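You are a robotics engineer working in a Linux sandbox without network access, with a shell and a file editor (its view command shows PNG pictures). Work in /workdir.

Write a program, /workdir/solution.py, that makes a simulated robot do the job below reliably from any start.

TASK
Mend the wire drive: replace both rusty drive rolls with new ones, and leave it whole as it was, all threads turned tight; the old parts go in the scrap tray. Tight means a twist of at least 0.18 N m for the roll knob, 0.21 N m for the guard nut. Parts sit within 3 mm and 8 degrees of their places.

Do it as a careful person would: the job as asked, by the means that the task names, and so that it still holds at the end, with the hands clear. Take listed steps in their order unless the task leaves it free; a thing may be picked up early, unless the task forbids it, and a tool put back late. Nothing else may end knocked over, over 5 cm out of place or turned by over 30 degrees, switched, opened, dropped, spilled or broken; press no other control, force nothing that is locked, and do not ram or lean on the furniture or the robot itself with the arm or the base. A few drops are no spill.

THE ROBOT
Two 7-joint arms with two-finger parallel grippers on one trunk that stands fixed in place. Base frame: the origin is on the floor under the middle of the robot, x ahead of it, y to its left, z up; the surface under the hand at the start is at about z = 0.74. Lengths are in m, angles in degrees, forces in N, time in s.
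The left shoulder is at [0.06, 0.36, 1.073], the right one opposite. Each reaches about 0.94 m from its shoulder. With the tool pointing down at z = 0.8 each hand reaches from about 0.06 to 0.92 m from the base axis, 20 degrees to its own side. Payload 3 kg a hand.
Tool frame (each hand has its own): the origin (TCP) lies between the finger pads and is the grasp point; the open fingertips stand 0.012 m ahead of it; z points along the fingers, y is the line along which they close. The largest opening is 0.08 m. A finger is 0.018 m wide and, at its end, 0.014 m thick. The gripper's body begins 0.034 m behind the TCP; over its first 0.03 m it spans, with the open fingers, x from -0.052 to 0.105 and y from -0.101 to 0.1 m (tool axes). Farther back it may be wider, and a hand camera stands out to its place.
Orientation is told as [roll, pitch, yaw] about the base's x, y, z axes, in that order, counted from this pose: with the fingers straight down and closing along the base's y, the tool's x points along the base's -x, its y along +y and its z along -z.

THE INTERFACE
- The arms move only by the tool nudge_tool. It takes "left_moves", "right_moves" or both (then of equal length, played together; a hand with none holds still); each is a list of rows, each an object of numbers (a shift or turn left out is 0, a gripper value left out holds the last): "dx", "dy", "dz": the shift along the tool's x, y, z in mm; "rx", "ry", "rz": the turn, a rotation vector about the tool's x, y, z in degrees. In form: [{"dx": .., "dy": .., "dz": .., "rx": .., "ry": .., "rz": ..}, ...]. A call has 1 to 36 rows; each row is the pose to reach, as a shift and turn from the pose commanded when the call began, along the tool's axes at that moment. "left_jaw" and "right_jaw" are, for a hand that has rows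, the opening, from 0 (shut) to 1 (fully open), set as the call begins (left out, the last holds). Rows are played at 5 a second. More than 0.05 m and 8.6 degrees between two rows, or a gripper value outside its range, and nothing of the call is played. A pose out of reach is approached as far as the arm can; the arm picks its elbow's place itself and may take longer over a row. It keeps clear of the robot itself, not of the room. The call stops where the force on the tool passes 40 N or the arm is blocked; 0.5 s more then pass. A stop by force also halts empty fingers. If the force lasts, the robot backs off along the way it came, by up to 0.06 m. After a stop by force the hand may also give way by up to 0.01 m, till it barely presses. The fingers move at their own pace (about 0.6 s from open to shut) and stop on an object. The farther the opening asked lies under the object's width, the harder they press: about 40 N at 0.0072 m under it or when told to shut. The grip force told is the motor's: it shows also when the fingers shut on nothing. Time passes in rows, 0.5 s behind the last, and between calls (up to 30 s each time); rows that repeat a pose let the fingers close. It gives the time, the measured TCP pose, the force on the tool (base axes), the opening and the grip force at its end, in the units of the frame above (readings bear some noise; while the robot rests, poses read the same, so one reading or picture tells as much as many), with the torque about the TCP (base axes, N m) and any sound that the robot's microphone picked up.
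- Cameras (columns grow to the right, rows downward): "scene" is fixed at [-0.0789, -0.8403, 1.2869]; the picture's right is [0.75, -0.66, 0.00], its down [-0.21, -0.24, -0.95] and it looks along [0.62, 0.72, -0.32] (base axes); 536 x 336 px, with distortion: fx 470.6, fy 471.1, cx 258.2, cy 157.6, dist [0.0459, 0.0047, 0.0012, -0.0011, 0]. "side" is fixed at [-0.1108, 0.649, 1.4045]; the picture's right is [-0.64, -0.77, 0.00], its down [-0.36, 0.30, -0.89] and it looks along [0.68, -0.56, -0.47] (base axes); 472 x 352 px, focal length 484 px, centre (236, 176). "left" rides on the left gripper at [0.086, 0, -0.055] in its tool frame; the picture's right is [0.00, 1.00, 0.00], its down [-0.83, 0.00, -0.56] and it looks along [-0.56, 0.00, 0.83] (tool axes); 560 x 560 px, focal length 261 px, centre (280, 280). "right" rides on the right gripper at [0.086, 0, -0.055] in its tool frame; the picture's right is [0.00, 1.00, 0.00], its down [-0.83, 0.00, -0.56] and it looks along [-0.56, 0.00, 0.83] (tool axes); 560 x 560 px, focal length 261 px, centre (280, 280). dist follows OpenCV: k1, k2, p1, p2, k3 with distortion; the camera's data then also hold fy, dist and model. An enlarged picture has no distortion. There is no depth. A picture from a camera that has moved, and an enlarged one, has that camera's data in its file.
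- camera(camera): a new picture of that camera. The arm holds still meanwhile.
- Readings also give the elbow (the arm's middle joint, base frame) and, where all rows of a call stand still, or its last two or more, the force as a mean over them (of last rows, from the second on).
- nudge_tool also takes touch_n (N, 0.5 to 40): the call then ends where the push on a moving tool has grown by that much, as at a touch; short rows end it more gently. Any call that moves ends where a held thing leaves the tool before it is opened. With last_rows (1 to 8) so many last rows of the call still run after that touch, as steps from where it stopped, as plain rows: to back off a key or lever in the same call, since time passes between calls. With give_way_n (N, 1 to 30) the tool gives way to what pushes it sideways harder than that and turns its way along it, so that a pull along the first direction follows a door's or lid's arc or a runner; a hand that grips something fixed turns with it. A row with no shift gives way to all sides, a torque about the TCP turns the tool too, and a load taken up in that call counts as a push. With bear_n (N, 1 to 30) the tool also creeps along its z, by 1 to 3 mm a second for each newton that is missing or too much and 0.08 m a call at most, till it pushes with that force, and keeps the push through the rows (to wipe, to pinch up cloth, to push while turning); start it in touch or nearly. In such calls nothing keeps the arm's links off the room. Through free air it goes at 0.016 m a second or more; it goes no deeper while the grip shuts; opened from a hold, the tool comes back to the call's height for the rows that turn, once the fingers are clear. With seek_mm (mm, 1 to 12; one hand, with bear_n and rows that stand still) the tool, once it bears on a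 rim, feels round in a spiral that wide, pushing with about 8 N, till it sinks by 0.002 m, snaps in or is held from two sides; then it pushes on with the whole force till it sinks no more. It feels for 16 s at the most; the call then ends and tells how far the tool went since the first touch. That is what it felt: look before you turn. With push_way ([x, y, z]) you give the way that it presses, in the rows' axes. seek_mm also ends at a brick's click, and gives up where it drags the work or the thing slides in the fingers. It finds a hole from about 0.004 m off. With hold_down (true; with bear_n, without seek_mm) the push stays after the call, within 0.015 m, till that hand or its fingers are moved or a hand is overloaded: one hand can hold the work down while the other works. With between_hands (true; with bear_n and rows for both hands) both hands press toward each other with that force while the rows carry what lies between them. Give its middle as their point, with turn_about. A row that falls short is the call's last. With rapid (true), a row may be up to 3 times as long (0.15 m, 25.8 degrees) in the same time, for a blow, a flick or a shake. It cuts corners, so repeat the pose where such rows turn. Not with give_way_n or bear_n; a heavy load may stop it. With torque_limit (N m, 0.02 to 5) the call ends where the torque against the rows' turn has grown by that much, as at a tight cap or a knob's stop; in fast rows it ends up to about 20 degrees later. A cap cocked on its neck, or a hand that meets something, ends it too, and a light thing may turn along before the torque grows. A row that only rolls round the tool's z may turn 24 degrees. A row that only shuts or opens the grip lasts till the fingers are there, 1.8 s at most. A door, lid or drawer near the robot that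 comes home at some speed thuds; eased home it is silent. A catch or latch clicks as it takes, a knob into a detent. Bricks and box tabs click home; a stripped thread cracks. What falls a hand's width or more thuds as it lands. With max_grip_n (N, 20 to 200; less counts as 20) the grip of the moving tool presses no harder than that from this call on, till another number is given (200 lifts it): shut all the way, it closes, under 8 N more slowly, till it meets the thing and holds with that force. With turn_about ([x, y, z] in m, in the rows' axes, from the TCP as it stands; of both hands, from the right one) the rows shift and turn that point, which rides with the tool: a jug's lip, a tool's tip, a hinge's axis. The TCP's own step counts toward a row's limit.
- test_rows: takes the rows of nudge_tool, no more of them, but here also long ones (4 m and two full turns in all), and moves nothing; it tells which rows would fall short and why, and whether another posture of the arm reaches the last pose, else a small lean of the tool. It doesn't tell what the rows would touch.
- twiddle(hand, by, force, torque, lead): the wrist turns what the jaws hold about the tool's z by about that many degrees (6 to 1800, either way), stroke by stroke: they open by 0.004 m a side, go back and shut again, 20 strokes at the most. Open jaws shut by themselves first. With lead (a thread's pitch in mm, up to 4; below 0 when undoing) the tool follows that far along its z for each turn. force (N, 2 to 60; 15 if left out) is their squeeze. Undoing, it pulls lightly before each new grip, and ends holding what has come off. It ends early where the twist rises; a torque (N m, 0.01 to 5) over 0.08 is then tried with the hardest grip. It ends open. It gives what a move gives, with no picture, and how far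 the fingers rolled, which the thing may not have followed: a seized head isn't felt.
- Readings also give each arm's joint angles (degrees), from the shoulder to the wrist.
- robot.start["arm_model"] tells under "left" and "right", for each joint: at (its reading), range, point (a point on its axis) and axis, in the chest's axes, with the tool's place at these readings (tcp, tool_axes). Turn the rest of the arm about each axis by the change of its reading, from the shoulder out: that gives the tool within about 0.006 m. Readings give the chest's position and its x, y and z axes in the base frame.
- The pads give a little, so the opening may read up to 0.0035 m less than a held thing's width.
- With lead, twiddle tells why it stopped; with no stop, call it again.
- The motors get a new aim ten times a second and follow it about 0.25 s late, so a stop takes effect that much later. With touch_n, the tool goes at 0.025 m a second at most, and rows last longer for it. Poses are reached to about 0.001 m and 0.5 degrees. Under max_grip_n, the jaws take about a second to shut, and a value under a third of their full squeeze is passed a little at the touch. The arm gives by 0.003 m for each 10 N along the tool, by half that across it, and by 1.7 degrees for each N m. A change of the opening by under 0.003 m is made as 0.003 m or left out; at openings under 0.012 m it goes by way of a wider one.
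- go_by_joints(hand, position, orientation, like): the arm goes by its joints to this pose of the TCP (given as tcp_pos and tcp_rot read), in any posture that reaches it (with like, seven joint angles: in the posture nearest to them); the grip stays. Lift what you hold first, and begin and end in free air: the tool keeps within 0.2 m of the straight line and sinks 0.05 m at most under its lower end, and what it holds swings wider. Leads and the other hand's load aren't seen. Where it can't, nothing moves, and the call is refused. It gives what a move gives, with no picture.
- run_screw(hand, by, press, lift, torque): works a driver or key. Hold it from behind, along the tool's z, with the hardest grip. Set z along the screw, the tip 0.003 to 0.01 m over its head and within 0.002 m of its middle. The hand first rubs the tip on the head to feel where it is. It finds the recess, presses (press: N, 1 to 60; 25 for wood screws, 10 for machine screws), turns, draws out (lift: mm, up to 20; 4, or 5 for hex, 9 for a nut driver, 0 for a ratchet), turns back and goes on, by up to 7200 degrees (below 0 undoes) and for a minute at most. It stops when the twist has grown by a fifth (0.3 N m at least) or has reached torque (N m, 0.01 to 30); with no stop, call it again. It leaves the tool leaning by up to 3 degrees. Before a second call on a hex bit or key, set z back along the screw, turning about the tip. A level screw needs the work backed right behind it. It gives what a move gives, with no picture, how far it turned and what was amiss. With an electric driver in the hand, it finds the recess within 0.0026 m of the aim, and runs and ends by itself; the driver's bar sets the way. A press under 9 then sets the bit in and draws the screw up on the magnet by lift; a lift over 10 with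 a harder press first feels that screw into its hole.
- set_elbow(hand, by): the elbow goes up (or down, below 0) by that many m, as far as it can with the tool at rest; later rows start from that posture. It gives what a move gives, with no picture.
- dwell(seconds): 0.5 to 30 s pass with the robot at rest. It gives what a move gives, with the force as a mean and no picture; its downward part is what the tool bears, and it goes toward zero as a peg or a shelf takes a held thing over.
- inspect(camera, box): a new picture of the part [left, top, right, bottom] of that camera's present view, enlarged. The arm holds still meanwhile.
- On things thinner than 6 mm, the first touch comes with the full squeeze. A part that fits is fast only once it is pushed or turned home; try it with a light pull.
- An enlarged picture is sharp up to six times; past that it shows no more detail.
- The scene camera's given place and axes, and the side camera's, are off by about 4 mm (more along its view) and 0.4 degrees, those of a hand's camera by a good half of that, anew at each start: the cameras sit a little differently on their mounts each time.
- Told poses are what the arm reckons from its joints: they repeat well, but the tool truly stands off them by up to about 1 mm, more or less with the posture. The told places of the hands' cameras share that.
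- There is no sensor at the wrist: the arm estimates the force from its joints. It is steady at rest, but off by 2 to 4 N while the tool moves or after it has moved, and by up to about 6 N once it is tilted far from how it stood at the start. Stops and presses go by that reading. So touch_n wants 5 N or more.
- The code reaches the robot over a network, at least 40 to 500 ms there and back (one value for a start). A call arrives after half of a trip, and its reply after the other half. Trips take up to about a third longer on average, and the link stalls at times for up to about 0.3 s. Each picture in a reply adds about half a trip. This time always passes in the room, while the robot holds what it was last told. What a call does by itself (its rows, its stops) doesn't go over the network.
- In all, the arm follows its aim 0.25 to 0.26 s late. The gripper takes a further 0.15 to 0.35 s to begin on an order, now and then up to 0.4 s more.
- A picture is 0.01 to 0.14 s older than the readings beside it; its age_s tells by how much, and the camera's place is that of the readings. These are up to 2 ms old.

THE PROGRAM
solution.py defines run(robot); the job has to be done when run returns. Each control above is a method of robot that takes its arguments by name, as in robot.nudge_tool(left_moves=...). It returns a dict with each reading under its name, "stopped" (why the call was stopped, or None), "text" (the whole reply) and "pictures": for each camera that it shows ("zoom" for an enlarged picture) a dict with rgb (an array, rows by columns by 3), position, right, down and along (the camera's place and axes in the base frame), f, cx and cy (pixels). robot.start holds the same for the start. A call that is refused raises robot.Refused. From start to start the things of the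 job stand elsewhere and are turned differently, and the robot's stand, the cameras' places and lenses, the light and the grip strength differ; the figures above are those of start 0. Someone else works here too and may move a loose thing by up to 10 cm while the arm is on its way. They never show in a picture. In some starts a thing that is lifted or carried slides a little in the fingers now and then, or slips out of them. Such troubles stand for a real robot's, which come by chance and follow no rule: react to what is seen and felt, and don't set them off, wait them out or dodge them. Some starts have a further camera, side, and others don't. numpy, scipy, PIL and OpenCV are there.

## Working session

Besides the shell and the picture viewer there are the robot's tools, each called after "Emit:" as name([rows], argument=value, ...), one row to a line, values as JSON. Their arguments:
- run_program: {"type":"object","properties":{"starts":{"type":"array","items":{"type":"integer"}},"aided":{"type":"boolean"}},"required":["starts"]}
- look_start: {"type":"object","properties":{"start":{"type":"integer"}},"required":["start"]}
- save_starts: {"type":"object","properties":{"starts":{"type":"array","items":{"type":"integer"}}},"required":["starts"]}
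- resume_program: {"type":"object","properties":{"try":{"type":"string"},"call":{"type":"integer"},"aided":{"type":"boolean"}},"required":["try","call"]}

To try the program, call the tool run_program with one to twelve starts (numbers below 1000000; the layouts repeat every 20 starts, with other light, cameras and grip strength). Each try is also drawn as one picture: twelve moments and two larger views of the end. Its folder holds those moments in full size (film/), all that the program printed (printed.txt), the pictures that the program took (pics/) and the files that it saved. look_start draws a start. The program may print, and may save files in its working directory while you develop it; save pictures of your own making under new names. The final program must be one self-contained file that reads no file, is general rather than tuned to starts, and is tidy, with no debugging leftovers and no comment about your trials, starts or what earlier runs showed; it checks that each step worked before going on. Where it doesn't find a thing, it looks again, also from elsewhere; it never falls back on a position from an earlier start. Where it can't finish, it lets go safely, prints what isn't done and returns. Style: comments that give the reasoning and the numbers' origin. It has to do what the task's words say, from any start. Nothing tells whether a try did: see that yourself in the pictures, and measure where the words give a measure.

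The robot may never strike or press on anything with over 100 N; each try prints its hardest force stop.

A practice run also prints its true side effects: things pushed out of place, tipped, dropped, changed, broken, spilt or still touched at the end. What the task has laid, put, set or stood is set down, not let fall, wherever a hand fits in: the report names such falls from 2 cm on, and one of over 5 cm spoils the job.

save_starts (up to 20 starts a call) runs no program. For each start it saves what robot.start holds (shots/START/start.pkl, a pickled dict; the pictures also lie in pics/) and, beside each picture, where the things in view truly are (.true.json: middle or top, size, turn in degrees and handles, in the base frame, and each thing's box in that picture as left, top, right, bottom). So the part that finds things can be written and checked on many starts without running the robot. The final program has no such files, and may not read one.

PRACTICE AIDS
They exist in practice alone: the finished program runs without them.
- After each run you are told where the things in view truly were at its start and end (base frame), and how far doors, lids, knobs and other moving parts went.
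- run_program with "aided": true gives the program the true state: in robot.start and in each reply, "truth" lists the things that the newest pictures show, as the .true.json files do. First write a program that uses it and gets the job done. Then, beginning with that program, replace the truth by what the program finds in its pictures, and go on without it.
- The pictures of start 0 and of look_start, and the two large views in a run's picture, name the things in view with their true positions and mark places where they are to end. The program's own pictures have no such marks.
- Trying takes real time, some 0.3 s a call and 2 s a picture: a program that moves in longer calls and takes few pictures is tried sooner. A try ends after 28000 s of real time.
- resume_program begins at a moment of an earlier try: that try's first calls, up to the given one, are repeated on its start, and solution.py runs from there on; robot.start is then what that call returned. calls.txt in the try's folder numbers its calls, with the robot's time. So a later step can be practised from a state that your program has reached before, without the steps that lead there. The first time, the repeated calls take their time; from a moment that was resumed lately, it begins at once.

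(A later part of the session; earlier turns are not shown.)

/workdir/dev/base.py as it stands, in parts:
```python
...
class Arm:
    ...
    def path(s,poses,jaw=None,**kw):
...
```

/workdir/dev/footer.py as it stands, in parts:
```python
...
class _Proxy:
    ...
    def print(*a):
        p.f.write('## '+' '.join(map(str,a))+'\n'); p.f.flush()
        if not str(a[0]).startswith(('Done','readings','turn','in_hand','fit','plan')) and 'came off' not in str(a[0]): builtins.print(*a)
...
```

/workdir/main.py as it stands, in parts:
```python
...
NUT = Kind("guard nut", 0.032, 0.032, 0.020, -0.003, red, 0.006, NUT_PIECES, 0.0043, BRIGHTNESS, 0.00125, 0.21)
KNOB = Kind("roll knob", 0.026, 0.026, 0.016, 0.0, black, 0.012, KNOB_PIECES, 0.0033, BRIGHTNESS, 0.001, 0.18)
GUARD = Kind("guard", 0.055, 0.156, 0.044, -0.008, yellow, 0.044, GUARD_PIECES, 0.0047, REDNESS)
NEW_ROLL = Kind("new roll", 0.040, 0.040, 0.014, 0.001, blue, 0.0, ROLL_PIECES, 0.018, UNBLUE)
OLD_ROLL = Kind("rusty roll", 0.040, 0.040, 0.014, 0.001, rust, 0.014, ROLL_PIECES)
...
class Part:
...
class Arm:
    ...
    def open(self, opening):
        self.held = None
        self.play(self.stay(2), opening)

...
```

Emit:
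run_program(starts=[0,1,4,6,7,15], aided=true)

```text
start 0: the program ran to its end; ended at 1275 s after 683 calls; force stops 0; side effects: wd worn0 was dropped, not set down; picture: runs/026_start0/film.png
truly, at the start (base frame, m): new drive roll middle [0.665, 0.159, 0.747], turned -159.0 degrees; new drive roll middle [0.504, 0.092, 0.747], turned 149.0 degrees; roll guard middle [0.716, -0.005, 0.812], turned -90.0 degrees; guard nut middle [0.716, -0.005, 0.844], turned -90.0 degrees; rusty drive roll middle [0.716, 0.034, 0.803], turned -90.0 degrees; rusty drive roll middle [0.716, -0.044, 0.803], turned -90.0 degrees; scrap tray top [0.696, -0.23, 0.744], turned -90.0 degrees; star knob middle [0.646, -0.363, 0.753], turned -90.0 degrees; stop pin middle [0.638, -0.436, 0.775], turned -90.0 degrees; stop pin middle [0.7, -0.436, 0.775], turned -90.0 degrees; scrap tray middle [0.696, -0.23, 0.755], turned -90.0 degrees; star knob middle [0.736, -0.363, 0.753], turned -90.0 degrees; stop pin middle [0.638, -0.494, 0.775], turned -90.0 degrees; stop pin middle [0.762, -0.436, 0.775], turned -90.0 degrees; stop pin middle [0.7, -0.494, 0.775], turned -90.0 degrees; stop pin middle [0.762, -0.494, 0.775], turned -90.0 degrees
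truly, at the end (base frame, m): new drive roll middle [0.543, 0.005, 0.76], turned -90.0 degrees; new drive roll middle [0.503, 0.092, 0.747], turned 149.0 degrees; roll guard middle [0.51, -0.163, 0.762], turned 90.0 degrees; roll knob middle [0.685, 0.001, 0.798], turned -25.0 degrees; roll knob middle [0.716, -0.044, 0.818], turned -90.0 degrees; guard nut middle [0.604, -0.06, 0.75], turned 4.0 degrees; rusty drive roll middle [0.575, -0.014, 0.747], turned 97.0 degrees; rusty drive roll middle [0.716, -0.044, 0.803], turned -90.0 degrees; scrap tray top [0.696, -0.23, 0.744], turned -90.0 degrees; stop pin middle [0.638, -0.436, 0.775], turned -90.0 degrees; stop pin middle [0.638, -0.494, 0.775], turned -90.0 degrees; star knob middle [0.646, -0.363, 0.753], turned -90.0 degrees; stop pin middle [0.7, -0.436, 0.775], turned -90.0 degrees; stop pin middle [0.7, -0.494, 0.775], turned -90.0 degrees; stop pin middle [0.762, -0.436, 0.775], turned -90.0 degrees; stop pin middle [0.762, -0.494, 0.775], turned -90.0 degrees
Trying again, for the guard slipped out of the right hand.
guard_nut:1 guard:8 [new roll FAIL@387 the new roll is not to be found] rusty_roll:1 [roll knob FAIL@543 the roll knob is not to be found] guard_nut:1 guard:3
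real 797

start 1: the program ran to its end; ended at 1444 s after 774 calls; force stops 0; side effects: wd nut on the floor; wd worn0 was dropped, not set down; picture: runs/026_start1/film.png
truly, at the start (base frame, m): new drive roll middle [0.598, 0.189, 0.747], turned 21.0 degrees; new drive roll middle [0.773, 0.145, 0.747], turned -171.0 degrees; roll guard middle [0.666, -0.005, 0.812], turned -90.0 degrees; guard nut middle [0.666, -0.005, 0.844], turned -90.0 degrees; rusty drive roll middle [0.666, 0.034, 0.803], turned -90.0 degrees; rusty drive roll middle [0.666, -0.044, 0.803], turned -90.0 degrees; scrap tray top [0.646, -0.23, 0.744], turned -90.0 degrees; star knob middle [0.596, -0.363, 0.753], turned -90.0 degrees; scrap tray middle [0.646, -0.23, 0.755], turned -90.0 degrees; stop pin middle [0.588, -0.436, 0.775], turned -90.0 degrees; stop pin middle [0.65, -0.436, 0.775], turned -90.0 degrees; star knob middle [0.686, -0.363, 0.753], turned -90.0 degrees; stop pin middle [0.588, -0.494, 0.775], turned -90.0 degrees; stop pin middle [0.712, -0.436, 0.775], turned -90.0 degrees; stop pin middle [0.65, -0.494, 0.775], turned -90.0 degrees
truly, at the end (base frame, m): new drive roll middle [0.599, 0.192, 0.747], turned 23.0 degrees; new drive roll middle [0.618, -0.147, 0.747], turned 174.0 degrees; roll guard middle [0.472, -0.201, 0.762], turned -87.0 degrees; roll knob middle [0.598, -0.039, 0.748], turned 42.0 degrees; roll knob middle [0.666, -0.044, 0.818], turned -90.0 degrees; guard nut middle [0.914, 0.617, 0.01], turned -26.0 degrees; rusty drive roll middle [0.562, -0.13, 0.747], turned -72.0 degrees; rusty drive roll middle [0.666, -0.044, 0.803], turned -90.0 degrees; scrap tray top [0.647, -0.233, 0.744], turned -90.0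 degrees; stop pin middle [0.588, -0.436, 0.775], turned -90.0 degrees; stop pin middle [0.588, -0.494, 0.775], turned -90.0 degrees; stop pin middle [0.65, -0.436, 0.775], turned -90.0 degrees; stop pin middle [0.65, -0.494, 0.775], turned -90.0 degrees; star knob middle [0.596, -0.363, 0.753], turned -90.0 degrees; stop pin middle [0.712, -0.436, 0.775], turned -90.0 degrees; stop pin middle [0.712, -0.494, 0.775], turned -90.0 degrees
guard:3 guard_nut:2 new_roll:2 guard:4 [roll knob FAIL@671 the roll knob is not to be found] guard_nut:3 rusty_roll:2
real 970

start 4: the program ran to its end; ended at 1296 s after 707 calls; force stops 0; side effects: wd worn0 on the floor; wd worn0 was dropped, not set down; picture: runs/026_start4/film.png
truly, at the start (base frame, m): new drive roll middle [0.698, 0.306, 0.747], turned -70.0 degrees; new drive roll middle [0.603, 0.275, 0.747], turned -63.0 degrees; roll guard middle [0.716, 0.095, 0.812], turned -90.0 degrees; guard nut middle [0.716, 0.095, 0.844], turned -90.0 degrees; rusty drive roll middle [0.716, 0.134, 0.803], turned -90.0 degrees; rusty drive roll middle [0.716, 0.056, 0.803], turned -90.0 degrees; scrap tray top [0.696, -0.13, 0.744], turned -90.0 degrees; star knob middle [0.646, -0.263, 0.753], turned -90.0 degrees; scrap tray middle [0.696, -0.13, 0.755], turned -90.0 degrees; stop pin middle [0.638, -0.336, 0.775], turned -90.0 degrees; star knob middle [0.736, -0.263, 0.753], turned -90.0 degrees; stop pin middle [0.7, -0.336, 0.775], turned -90.0 degrees; stop pin middle [0.762, -0.336, 0.775], turned -90.0 degrees; stop pin middle [0.638, -0.394, 0.775], turned -90.0 degrees; stop pin middle [0.7, -0.394, 0.775], turned -90.0 degrees; stop pin middle [0.824, -0.336, 0.775], turned -90.0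 degrees
truly, at the end (base frame, m): new drive roll middle [0.698, 0.306, 0.747], turned -70.0 degrees; new drive roll middle [0.545, -0.052, 0.747], turned -120.0 degrees; roll guard middle [0.49, -0.182, 0.762], turned 90.0 degrees; roll knob middle [0.358, 0.006, 0.753], turned 158.0 degrees; roll knob middle [0.716, 0.056, 0.818], turned -90.0 degrees; guard nut middle [0.658, 0.105, 0.756], turned -47.0 degrees; rusty drive roll middle [0.232, -0.168, 0.007], turned 101.0 degrees; rusty drive roll middle [0.716, 0.056, 0.803], turned -90.0 degrees; scrap tray top [0.696, -0.133, 0.744], turned -90.0 degrees; stop pin middle [0.638, -0.394, 0.775], turned -90.0 degrees; stop pin middle [0.638, -0.336, 0.775], turned -90.0 degrees; stop pin middle [0.7, -0.394, 0.775], turned -90.0 degrees; stop pin middle [0.7, -0.336, 0.775], turned -90.0 degrees; star knob middle [0.646, -0.263, 0.753], turned -90.0 degrees; long tube middle [0.731, -0.46, 0.752], turned -180.0 degrees; stop pin middle [0.762, -0.394, 0.775], turned -90.0 degrees
Trying again, for the guard slipped out of the left hand.
Trying again, for the guard slipped out of the left hand.
guard:1 [roll knob FAIL@292 the roll knob is not to be found] [rusty roll FAIL@407 the rusty roll is not to be found] new_roll:2 [guard nut FAIL@578 the guard nut could not be put right] guard:4
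real 797

start 6: the program ran to its end; ended at 1866 s after 885 calls; force stops 0; side effects: wd knob0 on the floor; picture: runs/026_start6/film.png
truly, at the start (base frame, m): new drive roll middle [0.688, 0.3, 0.747], turned 90.0 degrees; new drive roll middle [0.598, 0.26, 0.747], turned -103.0 degrees; roll guard middle [0.666, 0.095, 0.812], turned -90.0 degrees; guard nut middle [0.666, 0.095, 0.844], turned -90.0 degrees; rusty drive roll middle [0.666, 0.134, 0.803], turned -90.0 degrees; rusty drive roll middle [0.666, 0.056, 0.803], turned -90.0 degrees; scrap tray top [0.646, -0.13, 0.744], turned -90.0 degrees; star knob middle [0.596, -0.263, 0.753], turned -90.0 degrees; stop pin middle [0.588, -0.336, 0.775], turned -90.0 degrees; scrap tray middle [0.646, -0.13, 0.755], turned -90.0 degrees; stop pin middle [0.65, -0.336, 0.775], turned -90.0 degrees; star knob middle [0.686, -0.263, 0.753], turned -90.0 degrees; stop pin middle [0.588, -0.394, 0.775], turned -90.0 degrees; stop pin middle [0.712, -0.336, 0.775], turned -90.0 degrees; stop pin middle [0.65, -0.394, 0.775], turned -90.0 degrees; stop pin middle [0.712, -0.394, 0.775], turned -90.0 degrees
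truly, at the end (base frame, m): new drive roll middle [0.688, 0.3, 0.747], turned 90.0 degrees; new drive roll middle [0.521, 0.15, 0.747], turned -161.0 degrees; roll guard middle [0.5, 0.31, 0.818], turned -8.0 degrees; roll knob middle [0.666, 0.056, 0.818], turned -90.0 degrees; guard nut middle [0.48, -0.086, 0.75], turned 17.0 degrees; rusty drive roll middle [0.481, 0.216, 0.747], turned 57.0 degrees; rusty drive roll middle [0.666, 0.056, 0.803], turned -90.0 degrees; scrap tray top [0.646, -0.131, 0.744], turned -90.0 degrees; stop pin middle [0.588, -0.394, 0.775], turned -90.0 degrees; stop pin middle [0.588, -0.336, 0.775], turned -90.0 degrees; stop pin middle [0.65, -0.394, 0.775], turned -90.0 degrees; stop pin middle [0.65, -0.336, 0.775], turned -90.0 degrees; long tube middle [0.681, -0.46, 0.752], turned -180.0 degrees; star knob middle [0.596, -0.263, 0.753], turned -90.0 degrees; stop pin middle [0.712, -0.394, 0.775], turned -90.0 degrees; stop pin middle [0.712, -0.336, 0.775], turned -90.0 degrees
The left hand could not set its part down: there is no bare place for the guard
Trying again, for the new roll slipped out of the left hand.
guard:3 guard_nut:5 roll_knob:1 rusty_roll:8 [roll knob FAIL@608 the roll knob is not to be found] [guard FAIL@685 there is no bare place for the guard] new_roll:1 guard_nut:5
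real 1226

start 7: the program ran to its end; ended at 1182 s after 627 calls; force stops 0; side effects: none; picture: runs/026_start7/film.png
truly, at the start (base frame, m): new drive roll middle [0.777, 0.15, 0.747], turned 8.0 degrees; new drive roll middle [0.692, 0.121, 0.747], turned -151.0 degrees; roll guard middle [0.766, -0.055, 0.812], turned -90.0 degrees; guard nut middle [0.766, -0.055, 0.844], turned -90.0 degrees; rusty drive roll middle [0.766, -0.016, 0.803], turned -90.0 degrees; rusty drive roll middle [0.766, -0.094, 0.803], turned -90.0 degrees; scrap tray top [0.746, -0.28, 0.744], turned -90.0 degrees; star knob middle [0.696, -0.413, 0.753], turned -90.0 degrees; stop pin middle [0.688, -0.486, 0.775], turned -90.0 degrees; scrap tray middle [0.746, -0.28, 0.755], turned -90.0 degrees; stop pin middle [0.75, -0.486, 0.775], turned -90.0 degrees; stop pin middle [0.688, -0.544, 0.775], turned -90.0 degrees
truly, at the end (base frame, m): new drive roll middle [0.777, 0.15, 0.747], turned 8.0 degrees; new drive roll middle [0.67, -0.161, 0.747], turned -172.0 degrees; roll guard middle [0.531, 0.082, 0.762], turned -90.0 degrees; roll knob middle [0.668, -0.117, 0.748], turned 161.0 degrees; roll knob middle [0.766, -0.094, 0.818], turned -90.0 degrees; guard nut middle [0.467, -0.109, 0.75], turned -33.0 degrees; rusty drive roll middle [0.61, -0.224, 0.747], turned -130.0 degrees; rusty drive roll middle [0.766, -0.094, 0.803], turned -90.0 degrees; scrap tray top [0.746, -0.28, 0.744], turned -90.0 degrees; stop pin middle [0.688, -0.486, 0.775], turned -90.0 degrees; stop pin middle [0.688, -0.544, 0.775], turned -90.0 degrees; star knob middle [0.696, -0.413, 0.753], turned -90.0 degrees; stop pin middle [0.75, -0.486, 0.775], turned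 -90.0 degrees; stop pin middle [0.75, -0.544, 0.775], turned -90.0 degrees
guard:4 guard_nut:2 guard_nut:3 [roll knob FAIL@467 the roll knob is not to be found] new_roll:2 guard:3 rusty_roll:2
real 776

start 15: the program ran to its end; ended at 1433 s after 726 calls; force stops 12, the hardest at 40 N; side effects: wd worn0 was dropped, not set down; picture: runs/026_start15/film.png
truly, at the start (base frame, m): new drive roll middle [0.609, 0.141, 0.747], turned -108.0 degrees; new drive roll middle [0.775, 0.081, 0.747], turned -85.0 degrees; roll guard middle [0.666, -0.105, 0.812], turned -90.0 degrees; guard nut middle [0.666, -0.105, 0.844], turned -90.0 degrees; rusty drive roll middle [0.666, -0.066, 0.803], turned -90.0 degrees; rusty drive roll middle [0.666, -0.144, 0.803], turned -90.0 degrees; scrap tray top [0.532, -0.017, 0.744], turned 46.0 degrees; scrap tray middle [0.532, -0.017, 0.755], turned 46.0 degrees; star knob middle [0.596, -0.463, 0.753], turned -90.0 degrees
truly, at the end (base frame, m): new drive roll middle [0.609, 0.141, 0.747], turned -108.0 degrees; new drive roll middle [0.584, -0.097, 0.747], turned 148.0 degrees; roll guard middle [0.637, -0.359, 0.762], turned -99.0 degrees; roll knob middle [0.513, 0.006, 0.77], turned 82.0 degrees; roll knob middle [0.666, -0.144, 0.818], turned -89.0 degrees; guard nut middle [0.625, 0.066, 0.757], turned -178.0 degrees; rusty drive roll middle [0.511, 0.006, 0.751], turned -163.0 degrees; rusty drive roll middle [0.666, -0.144, 0.803], turned -90.0 degrees; scrap tray top [0.529, -0.013, 0.744], turned 46.0 degrees; stop pin middle [0.588, -0.536, 0.775], turned -90.0 degrees; star knob middle [0.596, -0.463, 0.753], turned -90.0 degrees; stop pin middle [0.588, -0.594, 0.775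], turned -90.0 degrees; stop pin middle [0.65, -0.536, 0.775], turned -90.0 degrees; stop pin middle [0.65, -0.594, 0.775], turned -90.0 degrees; star knob middle [0.686, -0.463, 0.753], turned -90.0 degrees; stop pin middle [0.712, -0.536, 0.775], turned -90.0 degrees
The left hand could not set its part down: there is no bare place for the guard nut
The right hand could not set its part down: there is no bare place for the guard
The left hand could not set its part down: there is no bare place for the roll knob
Trying again, for the right hand can't get to [ 0.584 -0.097  0.784].
Trying again, for the right hand can't get to [ 0.584 -0.097  0.784].
Trying again, for the right hand can't get to [ 0.584 -0.097  0.784].
Trying again, for the right hand can't get to [ 0.584 -0.097  0.784].
Trying again, for the right hand can't get to [ 0.584 -0.097  0.784].
Trying again, for the right hand can't get to [ 0.584 -0.097  0.784].
Trying again, for the right hand can't get to [ 0.584 -0.097  0.784].
Trying again, for the right hand can't get to [ 0.584 -0.097  0.784].
Trying again, for the right hand can't get to [ 0.584 -0.097  0.784].
Trying again, for the right hand can't get to [ 0.584 -0.097  0.784].
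Trying again, for the right hand can't get to [ 0.584 -0.097  0.784].
Trying again, for the right hand can't get to [ 0.584 -0.097  0.783].
[guard nut FAIL@267 there is no bare place for the guard nut] guard:1 [guard FAIL@344 there is no bare place for the guard] rusty_roll:2 [roll knob FAIL@435 there is no bare place for the roll knob] [new roll FAIL@718 the new roll could not be put in its place]
real 921
```

```bash
cd /workdir && cat dev/lg.sh; for s in 0 1 7; do echo "== $s"; grep -E "^## (readings (study|THROW|FAIL)|plan|Trying|fit)" runs/026_start$s/log.txt | sed 's/## readings //; s/array//g; s/  */ /g; s/np.float64//g' | cut -c1-170; done
```

```text
#!/bin/bash
# usage: lg.sh run from to  (call numbers) ; drops plain strokes
awk -v a=${2:-0} -v b=${3:-99999} '{ if ($1 ~ /^[0-9]+$/) n=$1; if (n>=a && n<=b) print }' runs/$1*/log.txt | grep -v -E "swing_back|un/unscrew \{" | sed -e "s/'//g" -e 's/left_jaw: /j/; s/right_jaw: /j/; s/stopped in row/row/; s/ (left hand)//; s/ (right hand)//' | cut -c1-${W:-200}
== 0
## Trying again, for the guard slipped out of the right hand.
## fit guard [714.7 -7.2 824.7] [-0.63 0.12 0.77] [0.88 0.96 0.98 0.99]
study 1 1.9s (([715., -7., 825.]), 'tilt 40') [(([715., -7., 825.]), 40)]
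## plan 301 right [707. -6. 834.] [-40. 0. 80.] (0.0, 0.0)
## fit guard [521. -48.6 762.1] [ 0. -0. 1.] [0.96 0.98 0.98 0.99]
study 2 1.5s (([521., -49., 762.]), 'tilt 0') [(([521., -48., 762.]), 0)]
THROW guard nut True -70.36634825504771
## fit guard nut [618.7 -15.4 754. ] [-0.1 0.06 0.99] [0.88 0.93 0.95 0.95]
study 3 0.5s (([619., -15., 754.]), 'tilt 7') [(([620., -15., 750.]), 0)]
THROW guard True -64.9254021085823
## fit guard [728. -9.2 822.6] [ 0.26 -0.14 0.95] [0.97 0.93 0.9 0.96]
study 4 1.6s (([728., -9., 823.]), 'tilt 17') [(([729., -7., 822.]), 17)]
## fit guard [731.5 -7.1 822. ] [ 0.26 -0.13 0.96] [0.95 0.94 0.98 0.98]
study 5 1.7s (([731., -7., 822.]), 'tilt 17') [(([732., -7., 822.]), 16)]
## fit guard [731.5 -7.4 822.2] [ 0.25 -0.14 0.96] [0.96 0.95 0.98 0.98]
study 6 1.7s (([732., -7., 822.]), 'tilt 17') [(([732., -7., 822.]), 16)]
## fit guard [731.7 -7.5 822. ] [ 0.24 -0.14 0.96] [0.96 0.96 0.98 0.98]
study 7 1.6s (([732., -8., 822.]), 'tilt 16') [(([732., -7., 822.]), 16)]
## fit guard [731.5 -7.7 822. ] [ 0.23 -0.15 0.96] [0.95 0.95 0.98 0.98]
study 8 1.6s (([731., -8., 822.]), 'tilt 16') [(([732., -7., 822.]), 16)]
## fit guard [731.6 -7.8 822.2] [ 0.24 -0.16 0.96] [0.96 0.96 0.98 0.98]
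study 9 1.4s (([732., -8., 822.]), 'tilt 17') [(([732., -7., 822.]), 16)]
## fit guard [732.1 -7.5 822.1] [ 0.23 -0.15 0.96] [0.96 0.96 0.98 0.98]
study 10 1.3s (([732., -8., 822.]), 'tilt 16') [(([732., -7., 822.]), 16)]
## plan 34 right [736. -10. 840.] [16. -2. 65.] (0.0, 0.0)
## fit guard [520. -50.4 762.3] [-0. -0.01 1. ] [0.96 0.98 0.98 0.99]
study 11 1.3s (([520., -50., 762.]), 'tilt 0') [(([520., -50., 762.]), 0)]
THROW new roll True 0.0
## fit new roll [ 812.6 406.6 -744.3] [-0.5 -0.81 -0.32] [0. 0. 0. 0.]
study 12 0.4s None [(([544., -67., 760.]), 90), (([503., 92., 747.]), 0)]
## fit new roll [544.7 -62.8 763.5] [0.92 0.37 0.13] [0.05 0.26 0.04 0.04]
study 13 0.3s None [(([544., -67., 760.]), 90), (([503., 92., 747.]), 0)]
FAIL the new roll is not to be found
THROW rusty roll False -74.31130687310858
## fit rusty roll [574.5 -13.8 748.2] [ 0.1 -0.1 -0.99] [0.96 0.94 0.96 0.96]
study 14 0.3s (([575., -14., 748.]), 'tilt 8') [(([575., -14., 747.]), 180), (([716., -44., 803.]), 0)]
## fit roll knob [618.9 102.6 750.2] [-0.06 -0.08 1. ] [0.87 0.96 0.8 0.72]
study 15 0.6s (([619., 103., 750.]), 'tilt 6') [(([619., 102., 748.]), 0), (([716., -44., 818.]), 0)]
THROW roll knob True 0.0
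## fit roll knob [703.6 -12.4 791.2] [ 0.12 -0.03 -0.99] [0.63 0.55 0.6 0.55]
study 16 0.6s None [(([685., 1., 798.]), 0), (([716., -44., 818.]), 0)]
## fit roll knob [515.6 101.8 743.3] [-0.63 -0.46 0.62] [0.22 0.29 0.59 0.66]
study 17 0.7s None [(([685., 1., 798.]), 0), (([716., -44., 818.]), 0)]
## fit roll knob [554.9 -45. 739.9] [ 0.54 -0.17 -0.82] [0.65 0.38 0.64 0.68]
study 18 0.5s None [(([685., 1., 798.]), 0), (([716., -44., 818.]), 0)]
## fit roll knob [554.9 -43.8 739.7] [-0.97 0.22 0.08] [0.63 0.58 0.46 0.58]
study 19 0.6s None [(([685., 1., 798.]), 0), (([716., -44., 818.]), 0)]
## fit roll knob [505.4 71.9 740.9] [-0.24 0.9 0.36] [0.65 0.24 0.34 0.61]
study 20 0.5s None [(([685., 1., 798.]), 0), (([716., -44., 818.]), 0)]
## fit roll knob [516.6 104.8 741.2] [-0.64 -0.58 0.5 ] [0.65 0.58 0.31 0.24]
study 21 0.6s None [(([685., 1., 798.]), 0), (([716., -44., 818.]), 0)]
## fit roll knob [876.3 144.3 870.8] [-0.88 0.47 0.1 ] [0.93 0. 0. 0.01]
study 22 0.7s None [(([685., 1., 798.]), 0), (([716., -44., 818.]), 0)]
## fit roll knob [ 644.6 -366.5 768.1] [-0.16 -0.16 0.97] [0.6 0.6 0.55 0.66]
study 23 0.6s None [(([685., 1., 798.]), 0), (([716., -44., 818.]), 0)]
## fit roll knob [ 735.5 -371. 761.4] [ 0.1 -0.08 0.99] [0.62 0.56 0.61 0.55]
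study 24 0.5s None [(([685., 1., 798.]), 0), (([716., -44., 818.]), 0)]
FAIL the roll knob is not to be found
## fit guard nut [578.3 22.5 901.1] [-0. 0.62 -0.79] [0.96 0. 0. 0. ]
study 25 0.6s None [(([555., 130., 750.]), 0)]
## fit guard nut [554.6 130.3 754.2] [ 0.02 -0.07 1. ] [0.94 0.96 0.96 0.94]
study 26 0.5s (([555., 130., 754.]), 'tilt 4') [(([555., 130., 750.]), 0)]
THROW guard nut True 0.0
## fit guard nut [603.5 -60.7 754.1] [-0.06 -0.06 1. ] [0.95 0.95 0.96 0.95]
study 27 0.5s (([604., -61., 754.]), 'tilt 5') [(([604., -60., 750.]), 0)]
## fit guard [478.8 -52.8 762.4] [-0.03 0. 1. ] [0.95 0.97 0.99 0.99]
study 28 1.5s (([479., -53., 762.]), 'tilt 2') [(([479., -53., 762.]), 0)]
THROW guard False -40.30179882535532
## fit guard [535.8 -5. 768.3] [-0.99 0.13 -0.01] [0.59 0.71 0.96 0.96]
study 29 1.4s (([536., -5., 768.]), 'tilt 90') [(([536., -5., 767.]), 90)]
## plan 214 right [526. -77. 769.] [ -1. -26. 83.] (0.0, 65.0)
## fit guard [510.7 -93.6 818.9] [-1. -0.01 0. ] [0.95 0.87 0.98 0.97]
study 30 1.7s (([511., -94., 819.]), 'tilt 90') [(([511., -94., 818.]), 90)]
## plan 314 right [510. -94. 892.] [ 0. -35. 1.] (0.0, 55.0)
## fit guard [ 510.2 -162.8 762.6] [ 0.01 -0. 1. ] [0.96 0.98 0.98 0.98]
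study 31 1.5s (([ 510., -163., 763.]), 'tilt 1') [(([ 510., -163., 762.]), 0)]
== 1
THROW guard True 0.0
## fit guard [525.6 101.1 768.6] [ 0.3 -0.11 -0.95] [0.96 0.99 0.98 0.96]
study 1 1.6s (([526., 101., 769.]), 'tilt 162') [(([526., 101., 769.]), 163)]
## plan 194 left [495. 30. 779.] [ 20. 24. -103.] (0.0, -65.0)
## fit guard [480.5 -50.5 817.7] [-0.02 -1. 0. ] [0.97 0.97 0.97 0.91]
study 2 1.8s (([480., -51., 818.]), 'tilt 90') [(([481., -50., 818.]), 90)]
## plan 314 right [481. -52. 891.] [ 0. -35. 89.] (0.0, 55.0)
## fit guard [ 479.7 -123.3 761.3] [-0. 0. 1.] [0.94 0.98 0.98 0.98]
study 3 1.3s (([ 480., -123., 761.]), 'tilt 0') [(([ 480., -123., 762.]), 0)]
## fit guard nut [541.4 13.5 754.8] [-0.61 0.27 0.74] [0.97 0.95 0.94 0.96]
study 4 0.6s (([541., 14., 755.]), 'tilt 42') [(([544., 12., 753.]), 40)]
## plan 313 left [541. 14. 757.] [ -2. -17. -22.] (0.0, 15.0)
## fit guard nut [500.9 38.4 752.7] [-0.01 -0. -1. ] [0.94 0.95 0.97 0.96]
study 5 0.5s (([501., 38., 753.]), 'tilt 0') [(([501., 38., 750.]), 0)]
THROW guard nut True -48.25611369570025
## fit guard nut [661.9 88.3 805.5] [-0.66 0. 0.75] [0.85 0.94 0.95 0.96]
study 6 0.5s (([662., 88., 806.]), 'tilt 41') [(([664., 88., 803.]), 40)]
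## plan 301 left [659. 90. 817.] [ 14. 9. -162.] (0.0, -30.0)
## fit guard nut [500.4 43.4 753.1] [ 0.05 -0.09 1. ] [0.95 0.95 0.97 0.95]
study 7 0.4s (([500., 43., 753.]), 'tilt 6') [(([501., 43., 750.]), 0)]
## fit new roll [773. 145.5 746.4] [-0. -0.03 1. ] [0.95 0.98 0.97 0.96]
study 8 0.3s (([773., 146., 746.]), 'tilt 2') [(([599., 192., 747.]), 0), (([773., 145., 747.]), 0)]
## fit new roll [771.8 148.7 746.4] [ 0.02 -0.03 1. ] [0.96 0.98 0.98 0.94]
study 9 0.4s (([772., 149., 746.]), 'tilt 2') [(([599., 192., 747.]), 0), (([772., 148., 747.]), 0)]
## fit new roll [772.2 152.3 746.2] [ 0.01 -0.01 1. ] [0.97 0.98 0.96 0.95]
study 10 0.3s (([772., 152., 746.]), 'tilt 1') [(([599., 192., 747.]), 0), (([772., 152., 747.]), 0)]
## plan 306 left [772. 152. 758.] [0. 1. 3.] (0.0, 0.0)
## fit new roll [760.3 190.6 746.5] [-0. -0.01 1. ] [0.96 0.97 0.96 0.96]
study 11 0.4s (([760., 191., 746.]), 'tilt 1') [(([599., 192., 747.]), 0), (([760., 190., 747.]), 0)]
THROW new roll True -48.95517434876828
## fit new roll [579.9 -62.6 841. ] [-0.22 0.98 0.02] [0.34 0. 0. 0. ]
study 12 0.3s None [(([599., 192., 747.]), 0), (([ 618., -147., 747.]), 180)]
## fit new roll [ 617.4 -146.6 747.2] [-0. -0. 1.] [0.97 0.97 0.97 0.94]
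study 13 0.4s (([ 617., -147., 747.]), 'tilt 0') [(([599., 192., 747.]), 0), (([ 618., -147., 747.]), 180)]
THROW guard True 0.0
## fit guard [ 449.6 -171.6 761.6] [ 0.17 -0.07 -0.98] [0.53 0.9 0. 0.89]
study 14 1.5s (([ 450., -172., 762.]), 'tilt 169') [(([ 454., -169., 762.]), 180)]
## plan 213 right [ 474. -239. 773.] [ -8. -17. 113.] (0.0, 65.0)
## fit guard [ 501.3 -333.9 761.7] [ 0.01 0.01 -1. ] [0.91 0.99 0.98 0.92]
study 15 1.5s (([ 501., -334., 762.]), 'tilt 179') [(([ 502., -333., 762.]), 180)]
## plan 215 right [ 490. -262. 764.] [-1. 25. 99.] (0.0, -65.0)
## fit guard [ 480.8 -259.8 818.2] [-0.02 1. 0. ] [0.93 0.96 0.96 0.9 ]
study 16 1.5s (([ 481., -260., 818.]), 'tilt 90') [(([ 481., -260., 818.]), 90)]
## plan 313 right [ 481. -258. 891.] [ 1. 60. 91.] (0.0, -30.0)
## fit guard [ 480.7 -187.1 761.5] [0.01 0. 1. ] [0.94 0.98 0.98 0.98]
study 17 1.4s (([ 481., -187., 762.]), 'tilt 1') [(([ 482., -187., 762.]), 0)]
THROW roll knob True 0.0
## fit roll knob [647.8 -80.9 801.8] [-0.07 -0.02 1. ] [0.57 0.56 0.64 0.63]
study 18 0.7s None [(([598., -39., 748.]), 0), (([666., -44., 818.]), 0)]
## fit roll knob [647.6 109.6 747.8] [-0.2 0.26 0.95] [0.67 0.53 0.53 0.62]
study 19 0.6s None [(([598., -39., 748.]), 0), (([666., -44., 818.]), 0)]
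## fit roll knob [564.7 31.8 820.5] [-0.86 -0.07 0.5 ] [0.63 0.61 0.17 0.54]
study 20 0.5s None [(([598., -39., 748.]), 0), (([666., -44., 818.]), 0)]
## fit roll knob [ 595.3 -362.9 766.9] [ 0.06 -0.15 -0.99] [0.58 0.62 0.59 0.62]
study 21 0.5s None [(([598., -39., 748.]), 0), (([666., -44., 818.]), 0)]
## fit roll knob [ 669.1 -108.7 755.8] [-0.02 -0.19 0.98] [0.59 0.51 0.49 0.67]
study 22 0.5s None [(([598., -39., 748.]), 0), (([666., -44., 818.]), 0)]
## fit roll knob [ 872.3 -108.4 803.5] [-0.23 -0.34 0.91] [0.67 0.63 0.58 0.62]
study 23 0.7s None [(([598., -39., 748.]), 0), (([666., -44., 818.]), 0)]
## fit roll knob [563. 38.9 814.4] [-0.92 -0.07 0.39] [0.71 0.6 0.12 0.29]
study 24 0.5s None [(([598., -39., 748.]), 0), (([666., -44., 818.]), 0)]
## fit roll knob [613.9 201.4 737.9] [-0.77 -0.46 0.44] [0.61 0.58 0.25 0.23]
study 25 0.6s None [(([598., -39., 748.]), 0), (([666., -44., 818.]), 0)]
## fit roll knob [776.6 267.9 866. ] [ 0.22 0.87 -0.44] [0.76 0.09 0.72 0. ]
study 26 0.5s None [(([598., -39., 748.]), 0), (([666., -44., 818.]), 0)]
## fit roll knob [916. 284.2 842. ] [-0.56 0.82 0.08] [0.2 0.74 0.67 0. ]
study 27 0.5s None [(([598., -39., 748.]), 0), (([666., -44., 818.]), 0)]
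## fit roll knob [ 610.7 -136.8 811.9] [-0.37 -0.87 0.32] [0.74 0.55 0.59 0. ]
study 28 0.6s None [(([598., -39., 748.]), 0), (([666., -44., 818.]), 0)]
## fit roll knob [ 621.7 -164.2 810.7] [-0.45 -0.86 0.23] [0.01 0.59 0.64 0. ]
study 29 0.5s None [(([598., -39., 748.]), 0), (([666., -44., 818.]), 0)]
## fit roll knob [ 695.4 -352.1 744.2] [-0.23 0.11 0.97] [0.53 0.54 0.63 0.63]
study 30 0.5s None [(([598., -39., 748.]), 0), (([666., -44., 818.]), 0)]
## fit roll knob [ 652.2 -147.1 757.7] [-0.31 -0.07 0.95] [0.58 0.23 0.59 0.59]
study 31 0.8s None [(([598., -39., 748.]), 0), (([666., -44., 818.]), 0)]
## fit roll knob [ 871.4 -107.6 805.4] [-0.85 -0.24 0.46] [0.56 0.59 0.62 0.68]
study 32 0.6s None [(([598., -39., 748.]), 0), (([666., -44., 818.]), 0)]
## fit roll knob [ 873.9 -110. 801.4] [-0.92 0.29 0.27] [0.68 0.64 0.56 0.64]
study 33 0.7s None [(([598., -39., 748.]), 0), (([666., -44., 818.]), 0)]
## fit roll knob [ 687.6 -363.5 766.6] [ 0.1 -0.13 0.99] [0.59 0.59 0.64 0.63]
study 34 0.5s None [(([598., -39., 748.]), 0), (([666., -44., 818.]), 0)]
FAIL the roll knob is not to be found
THROW guard nut True 0.0
## fit guard nut [574.9 15.5 924.6] [-0.03 0.6 -0.8 ] [0.96 0. 0. 0. ]
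study 35 0.8s None [(([ 557., -136., 753.]), 40)]
## fit guard nut [ 555.5 -137.4 756. ] [ 0.04 -0.67 0.75] [0.97 0.94 0.95 0.93]
study 36 0.5s (([ 556., -137., 756.]), 'tilt 42') [(([ 557., -136., 753.]), 40)]
## plan 300 right [ 556. -138. 765.] [ 5. -2. 88.] (0.0, 40.0)
## fit guard nut [489.6 -46.2 753.6] [-0.01 0.01 1. ] [0.93 0.93 0.96 0.95]
study 37 0.5s (([490., -46., 754.]), 'tilt 1') [(([491., -47., 750.]), 0)]
THROW rusty roll False -54.887069972091695
## fit rusty roll [ 558.2 -163.3 759.9] [-0.62 -0.78 0.04] [0.9 0.94 0. 0.9 ]
study 38 0.4s (([ 558., -163., 760.]), 'tilt 88') [(([ 558., -163., 760.]), 90), (([666., -44., 803.]), 0)]
## fit rusty roll [ 561.6 -129.1 747.1] [-0.05 0.08 1. ] [0.94 0.94 0.96 0.94]
study 39 0.3s (([ 562., -129., 747.]), 'tilt 6') [(([ 562., -130., 747.]), 0), (([666., -44., 803.]), 0)]
== 7
THROW guard True 0.0
## fit guard [531.2 -91.1 749.6] [0.08 0.04 1. ] [0.87 0.9 0.94 0.94]
study 1 1.4s (([531., -91., 750.]), 'tilt 5') [(([534., -89., 767.]), 90)]
## plan 317 right [532. -91. 762.] [ 5. 2. 92.] (0.0, 0.0)
## fit guard [507.5 -89.7 768.2] [ 1. 0.04 -0. ] [0.89 0.92 0.97 0.95]
study 2 1.5s (([507., -90., 768.]), 'tilt 90') [(([507., -90., 767.]), 90)]
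## plan 215 right [ 510. -163. 769.] [ 0. -25. 92.] (0.0, 65.0)
## fit guard [ 509.2 -164.8 819. ] [ 1. 0.01 -0. ] [0.97 0.95 0.97 0.97]
study 3 1.8s (([ 509., -165., 819.]), 'tilt 90') [(([ 509., -164., 818.]), 90)]
## plan 314 right [ 510. -165. 893.] [ 0. -35. 181.] (0.0, 55.0)
## fit guard [ 511.2 -234.7 763.5] [-0.04 -0. 1. ] [0.96 0.97 0.98 0.99]
study 4 1.4s (([ 511., -235., 763.]), 'tilt 2') [(([ 510., -235., 762.]), 0)]
THROW guard nut True 0.0
## fit guard nut [700.3 -33.1 755.3] [-0.08 0.14 0.99] [0.37 0.91 0.95 0.94]
study 5 0.5s (([700., -33., 755.]), 'tilt 9') [(([700., -33., 750.]), 0)]
## plan 309 right [699. -32. 761.] [-9. -9. 4.] (0.0, -5.0)
## fit guard nut [608.6 -80.6 754.6] [ 0.07 -0.02 1. ] [0.93 0.95 0.96 0.95]
study 6 0.5s (([609., -81., 755.]), 'tilt 4') [(([608., -81., 750.]), 0)]
THROW guard nut True 0.0
## fit guard nut [697.9 -28.4 756.1] [ 0.82 0.16 -0.55] [0.54 0.89 0.94 0.93]
study 7 0.5s (([698., -28., 756.]), 'tilt 123') [(([698., -29., 750.]), 0)]
## plan 205 right [697. -28. 762.] [ 4. 11. 195.] (0.0, 45.0)
## fit guard nut [599.4 -63.3 757. ] [-0.12 0.68 0.73] [0.95 0.96 0.96 0.94]
study 8 0.4s (([599., -63., 757.]), 'tilt 43') [(([599., -66., 753.]), 40)]
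## plan 315 right [599. -62. 759.] [ 4. 28. 106.] (0.0, -15.0)
## fit guard nut [600.5 -58.4 754.7] [ 0.06 -0.02 1. ] [0.93 0.95 0.96 0.95]
study 9 0.4s (([600., -58., 755.]), 'tilt 4') [(([600., -59., 750.]), 0)]
THROW roll knob True -45.411100582220634
## fit roll knob [685.2 -7.3 748.5] [ 0.01 -0.13 -0.99] [0.67 0.7 0.74 0.66]
study 10 0.5s None [(([684., -7., 748.]), 0)]
## fit roll knob [749.1 51. 761.4] [ 0.24 -0.18 -0.95] [0.69 0.48 0.5 0.6 ]
study 11 0.5s None [(([684., -7., 748.]), 0), (([766., -94., 818.]), 0)]
## fit roll knob [675.6 -66.2 812.4] [ 0.76 -0.13 -0.63] [0.57 0.51 0.81 0.01]
study 12 0.5s None [(([684., -7., 748.]), 0), (([766., -94., 818.]), 0)]
## fit roll knob [755.2 94.4 806.1] [ 0.29 -0.87 -0.39] [0.33 0.61 0.64 0. ]
study 13 0.6s None [(([684., -7., 748.]), 0), (([766., -94., 818.]), 0)]
## fit roll knob [723.7 95.8 818.3] [ 0.52 -0.8 -0.29] [0.21 0.66 0.61 0.02]
study 14 0.7s None [(([684., -7., 748.]), 0), (([766., -94., 818.]), 0)]
## fit roll knob [570.9 301.6 759.8] [-0.14 -0.06 0.99] [0.57 0.65 0.53 0.06]
study 15 0.6s None [(([684., -7., 748.]), 0), (([766., -94., 818.]), 0)]
## fit roll knob [530.8 304. 767.5] [-0.12 -0.04 0.99] [0.18 0.58 0.65 0.63]
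study 16 0.6s None [(([684., -7., 748.]), 0), (([766., -94., 818.]), 0)]
## fit roll knob [725.8 277.2 754.8] [ 0.1 0.01 -1. ] [0. 0.54 0.55 0.62]
study 17 0.5s None [(([684., -7., 748.]), 0), (([766., -94., 818.]), 0)]
## fit roll knob [674. 281.7 754.7] [-0.88 0.47 -0.03] [0.56 0.59 0.51 0. ]
study 18 0.5s None [(([684., -7., 748.]), 0), (([766., -94., 818.]), 0)]
## fit roll knob [674. -68.5 806.3] [ 0.89 -0.07 -0.44] [0.58 0.56 0.85 0. ]
study 19 0.6s None [(([684., -7., 748.]), 0), (([766., -94., 818.]), 0)]
FAIL the roll knob is not to be found
THROW new roll False -52.620684116314024
## fit new roll [ 691. -212.4 720.1] [-0.38 0.91 -0.15] [0.87 0. 0. 0. ]
study 20 0.4s None [(([777., 150., 747.]), 0), (([ 670., -161., 747.]), 180)]
## fit new roll [ 670.6 -160.8 748.2] [ 0. -0. -1.] [0.97 0.98 0.97 0.96]
study 21 0.5s (([ 671., -161., 748.]), 'tilt 0') [(([777., 150., 747.]), 0), (([ 670., -161., 747.]), 180)]
THROW guard False -46.261399578648636
## fit guard [588.3 -39.1 761.8] [ 0.04 0.02 -1. ] [0.96 0.97 0.95 0.94]
study 22 1.2s (([588., -39., 762.]), 'tilt 177') [(([588., -38., 762.]), 180)]
## plan 213 left [530. 4. 762.] [ 3. -26. -38.] (0.0, 65.0)
## fit guard [531.4 11.8 817.4] [-0.01 1. 0. ] [0.87 0.96 0.96 0.96]
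study 23 1.3s (([531., 12., 817.]), 'tilt 90') [(([531., 12., 818.]), 90)]
## plan 314 left [531. 13. 891.] [ 0. -35. -90.] (0.0, 55.0)
## fit guard [531.6 81.9 761.1] [-0.02 0. 1. ] [0.95 0.97 0.98 0.97]
study 24 1.2s (([532., 82., 761.]), 'tilt 1') [(([531., 82., 762.]), 0)]
THROW rusty roll True 0.0
## fit rusty roll [ 778. -135.6 811.2] [ 0.12 -0.8 -0.59] [0.92 0.63 0.95 0.9 ]
study 25 0.4s (([ 778., -136., 811.]), 'tilt 126') [(([ 777., -135., 810.]), 127), (([766., -94., 803.]), 0)]
## plan 301 right [ 777. -132. 823.] [-4. 18. 95.] (0.0, -25.0)
## fit rusty roll [ 610.3 -223.5 747.8] [-0.06 -0.07 -1. ] [0.94 0.95 0.97 0.94]
study 26 0.4s (([ 610., -224., 748.]), 'tilt 5') [(([ 610., -224., 747.]), 180), (([766., -94., 803.]), 0)]
```

```bash
cd /workdir && cat > dev/study.py <<'E'
import sys,pickle; sys.path.insert(0,'/workdir')
from main import *
KINDS={k.name:k for k in (NUT,KNOB,GUARD,NEW_ROLL,OLD_ROLL)}
def load(run,n):
    import glob
    d=pickle.load(open(glob.glob('/workdir/runs/%s*/study%02d.pkl'%(run,n))[0],'rb'))
    for p in d['pics']: p['rgb']=cv2.imdecode(p['png'],1)
    d['kind']=KINDS[d['kind']]; d['twins']=[Part(d['kind'],*t) for t in d['twins']]
    return d
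if __name__=='__main__':
    rows=[]
    for a in sys.argv[1:]:
        run,n=a.split(':'); d=load(run,int(n))
        rows.append(np.hstack([cv2.resize(p['rgb'],(400,400),interpolation=cv2.INTER_AREA) for p in d['pics']]))
        print(a,d['pics'][0]['rgb'].shape,d['pics'][0]['f'],d['xy'],[(t['centre'],t['tilt']) for t in d['truth']])
    cv2.imwrite('/workdir/v/m.png',np.vstack(rows)[...,::-1])
E
python dev/study.py 026_start0:13 026_start0:16 026_start1:18 026_start7:10
```

```text
026_start0:13 (560, 560, 3) 676.7 [ 0.54785532 -0.06997462] [([0.544, -0.067, 0.76], 90), ([0.503, 0.092, 0.747], 0)]
026_start0:16 (560, 560, 3) 730.8 [0.6855 0.002 ] [([0.685, 0.001, 0.798], 0), ([0.716, -0.044, 0.818], 0)]
026_start1:18 (560, 560, 3) 676.7 [ 0.58842358 -0.09474758] [([0.609, 0.141, 0.747], 0), ([0.588, -0.095, 0.747], 0)]
026_start7:10 (560, 560, 3) 730.8 [0.6994 0.0294] [([0.684, -0.007, 0.748], 0)]
```

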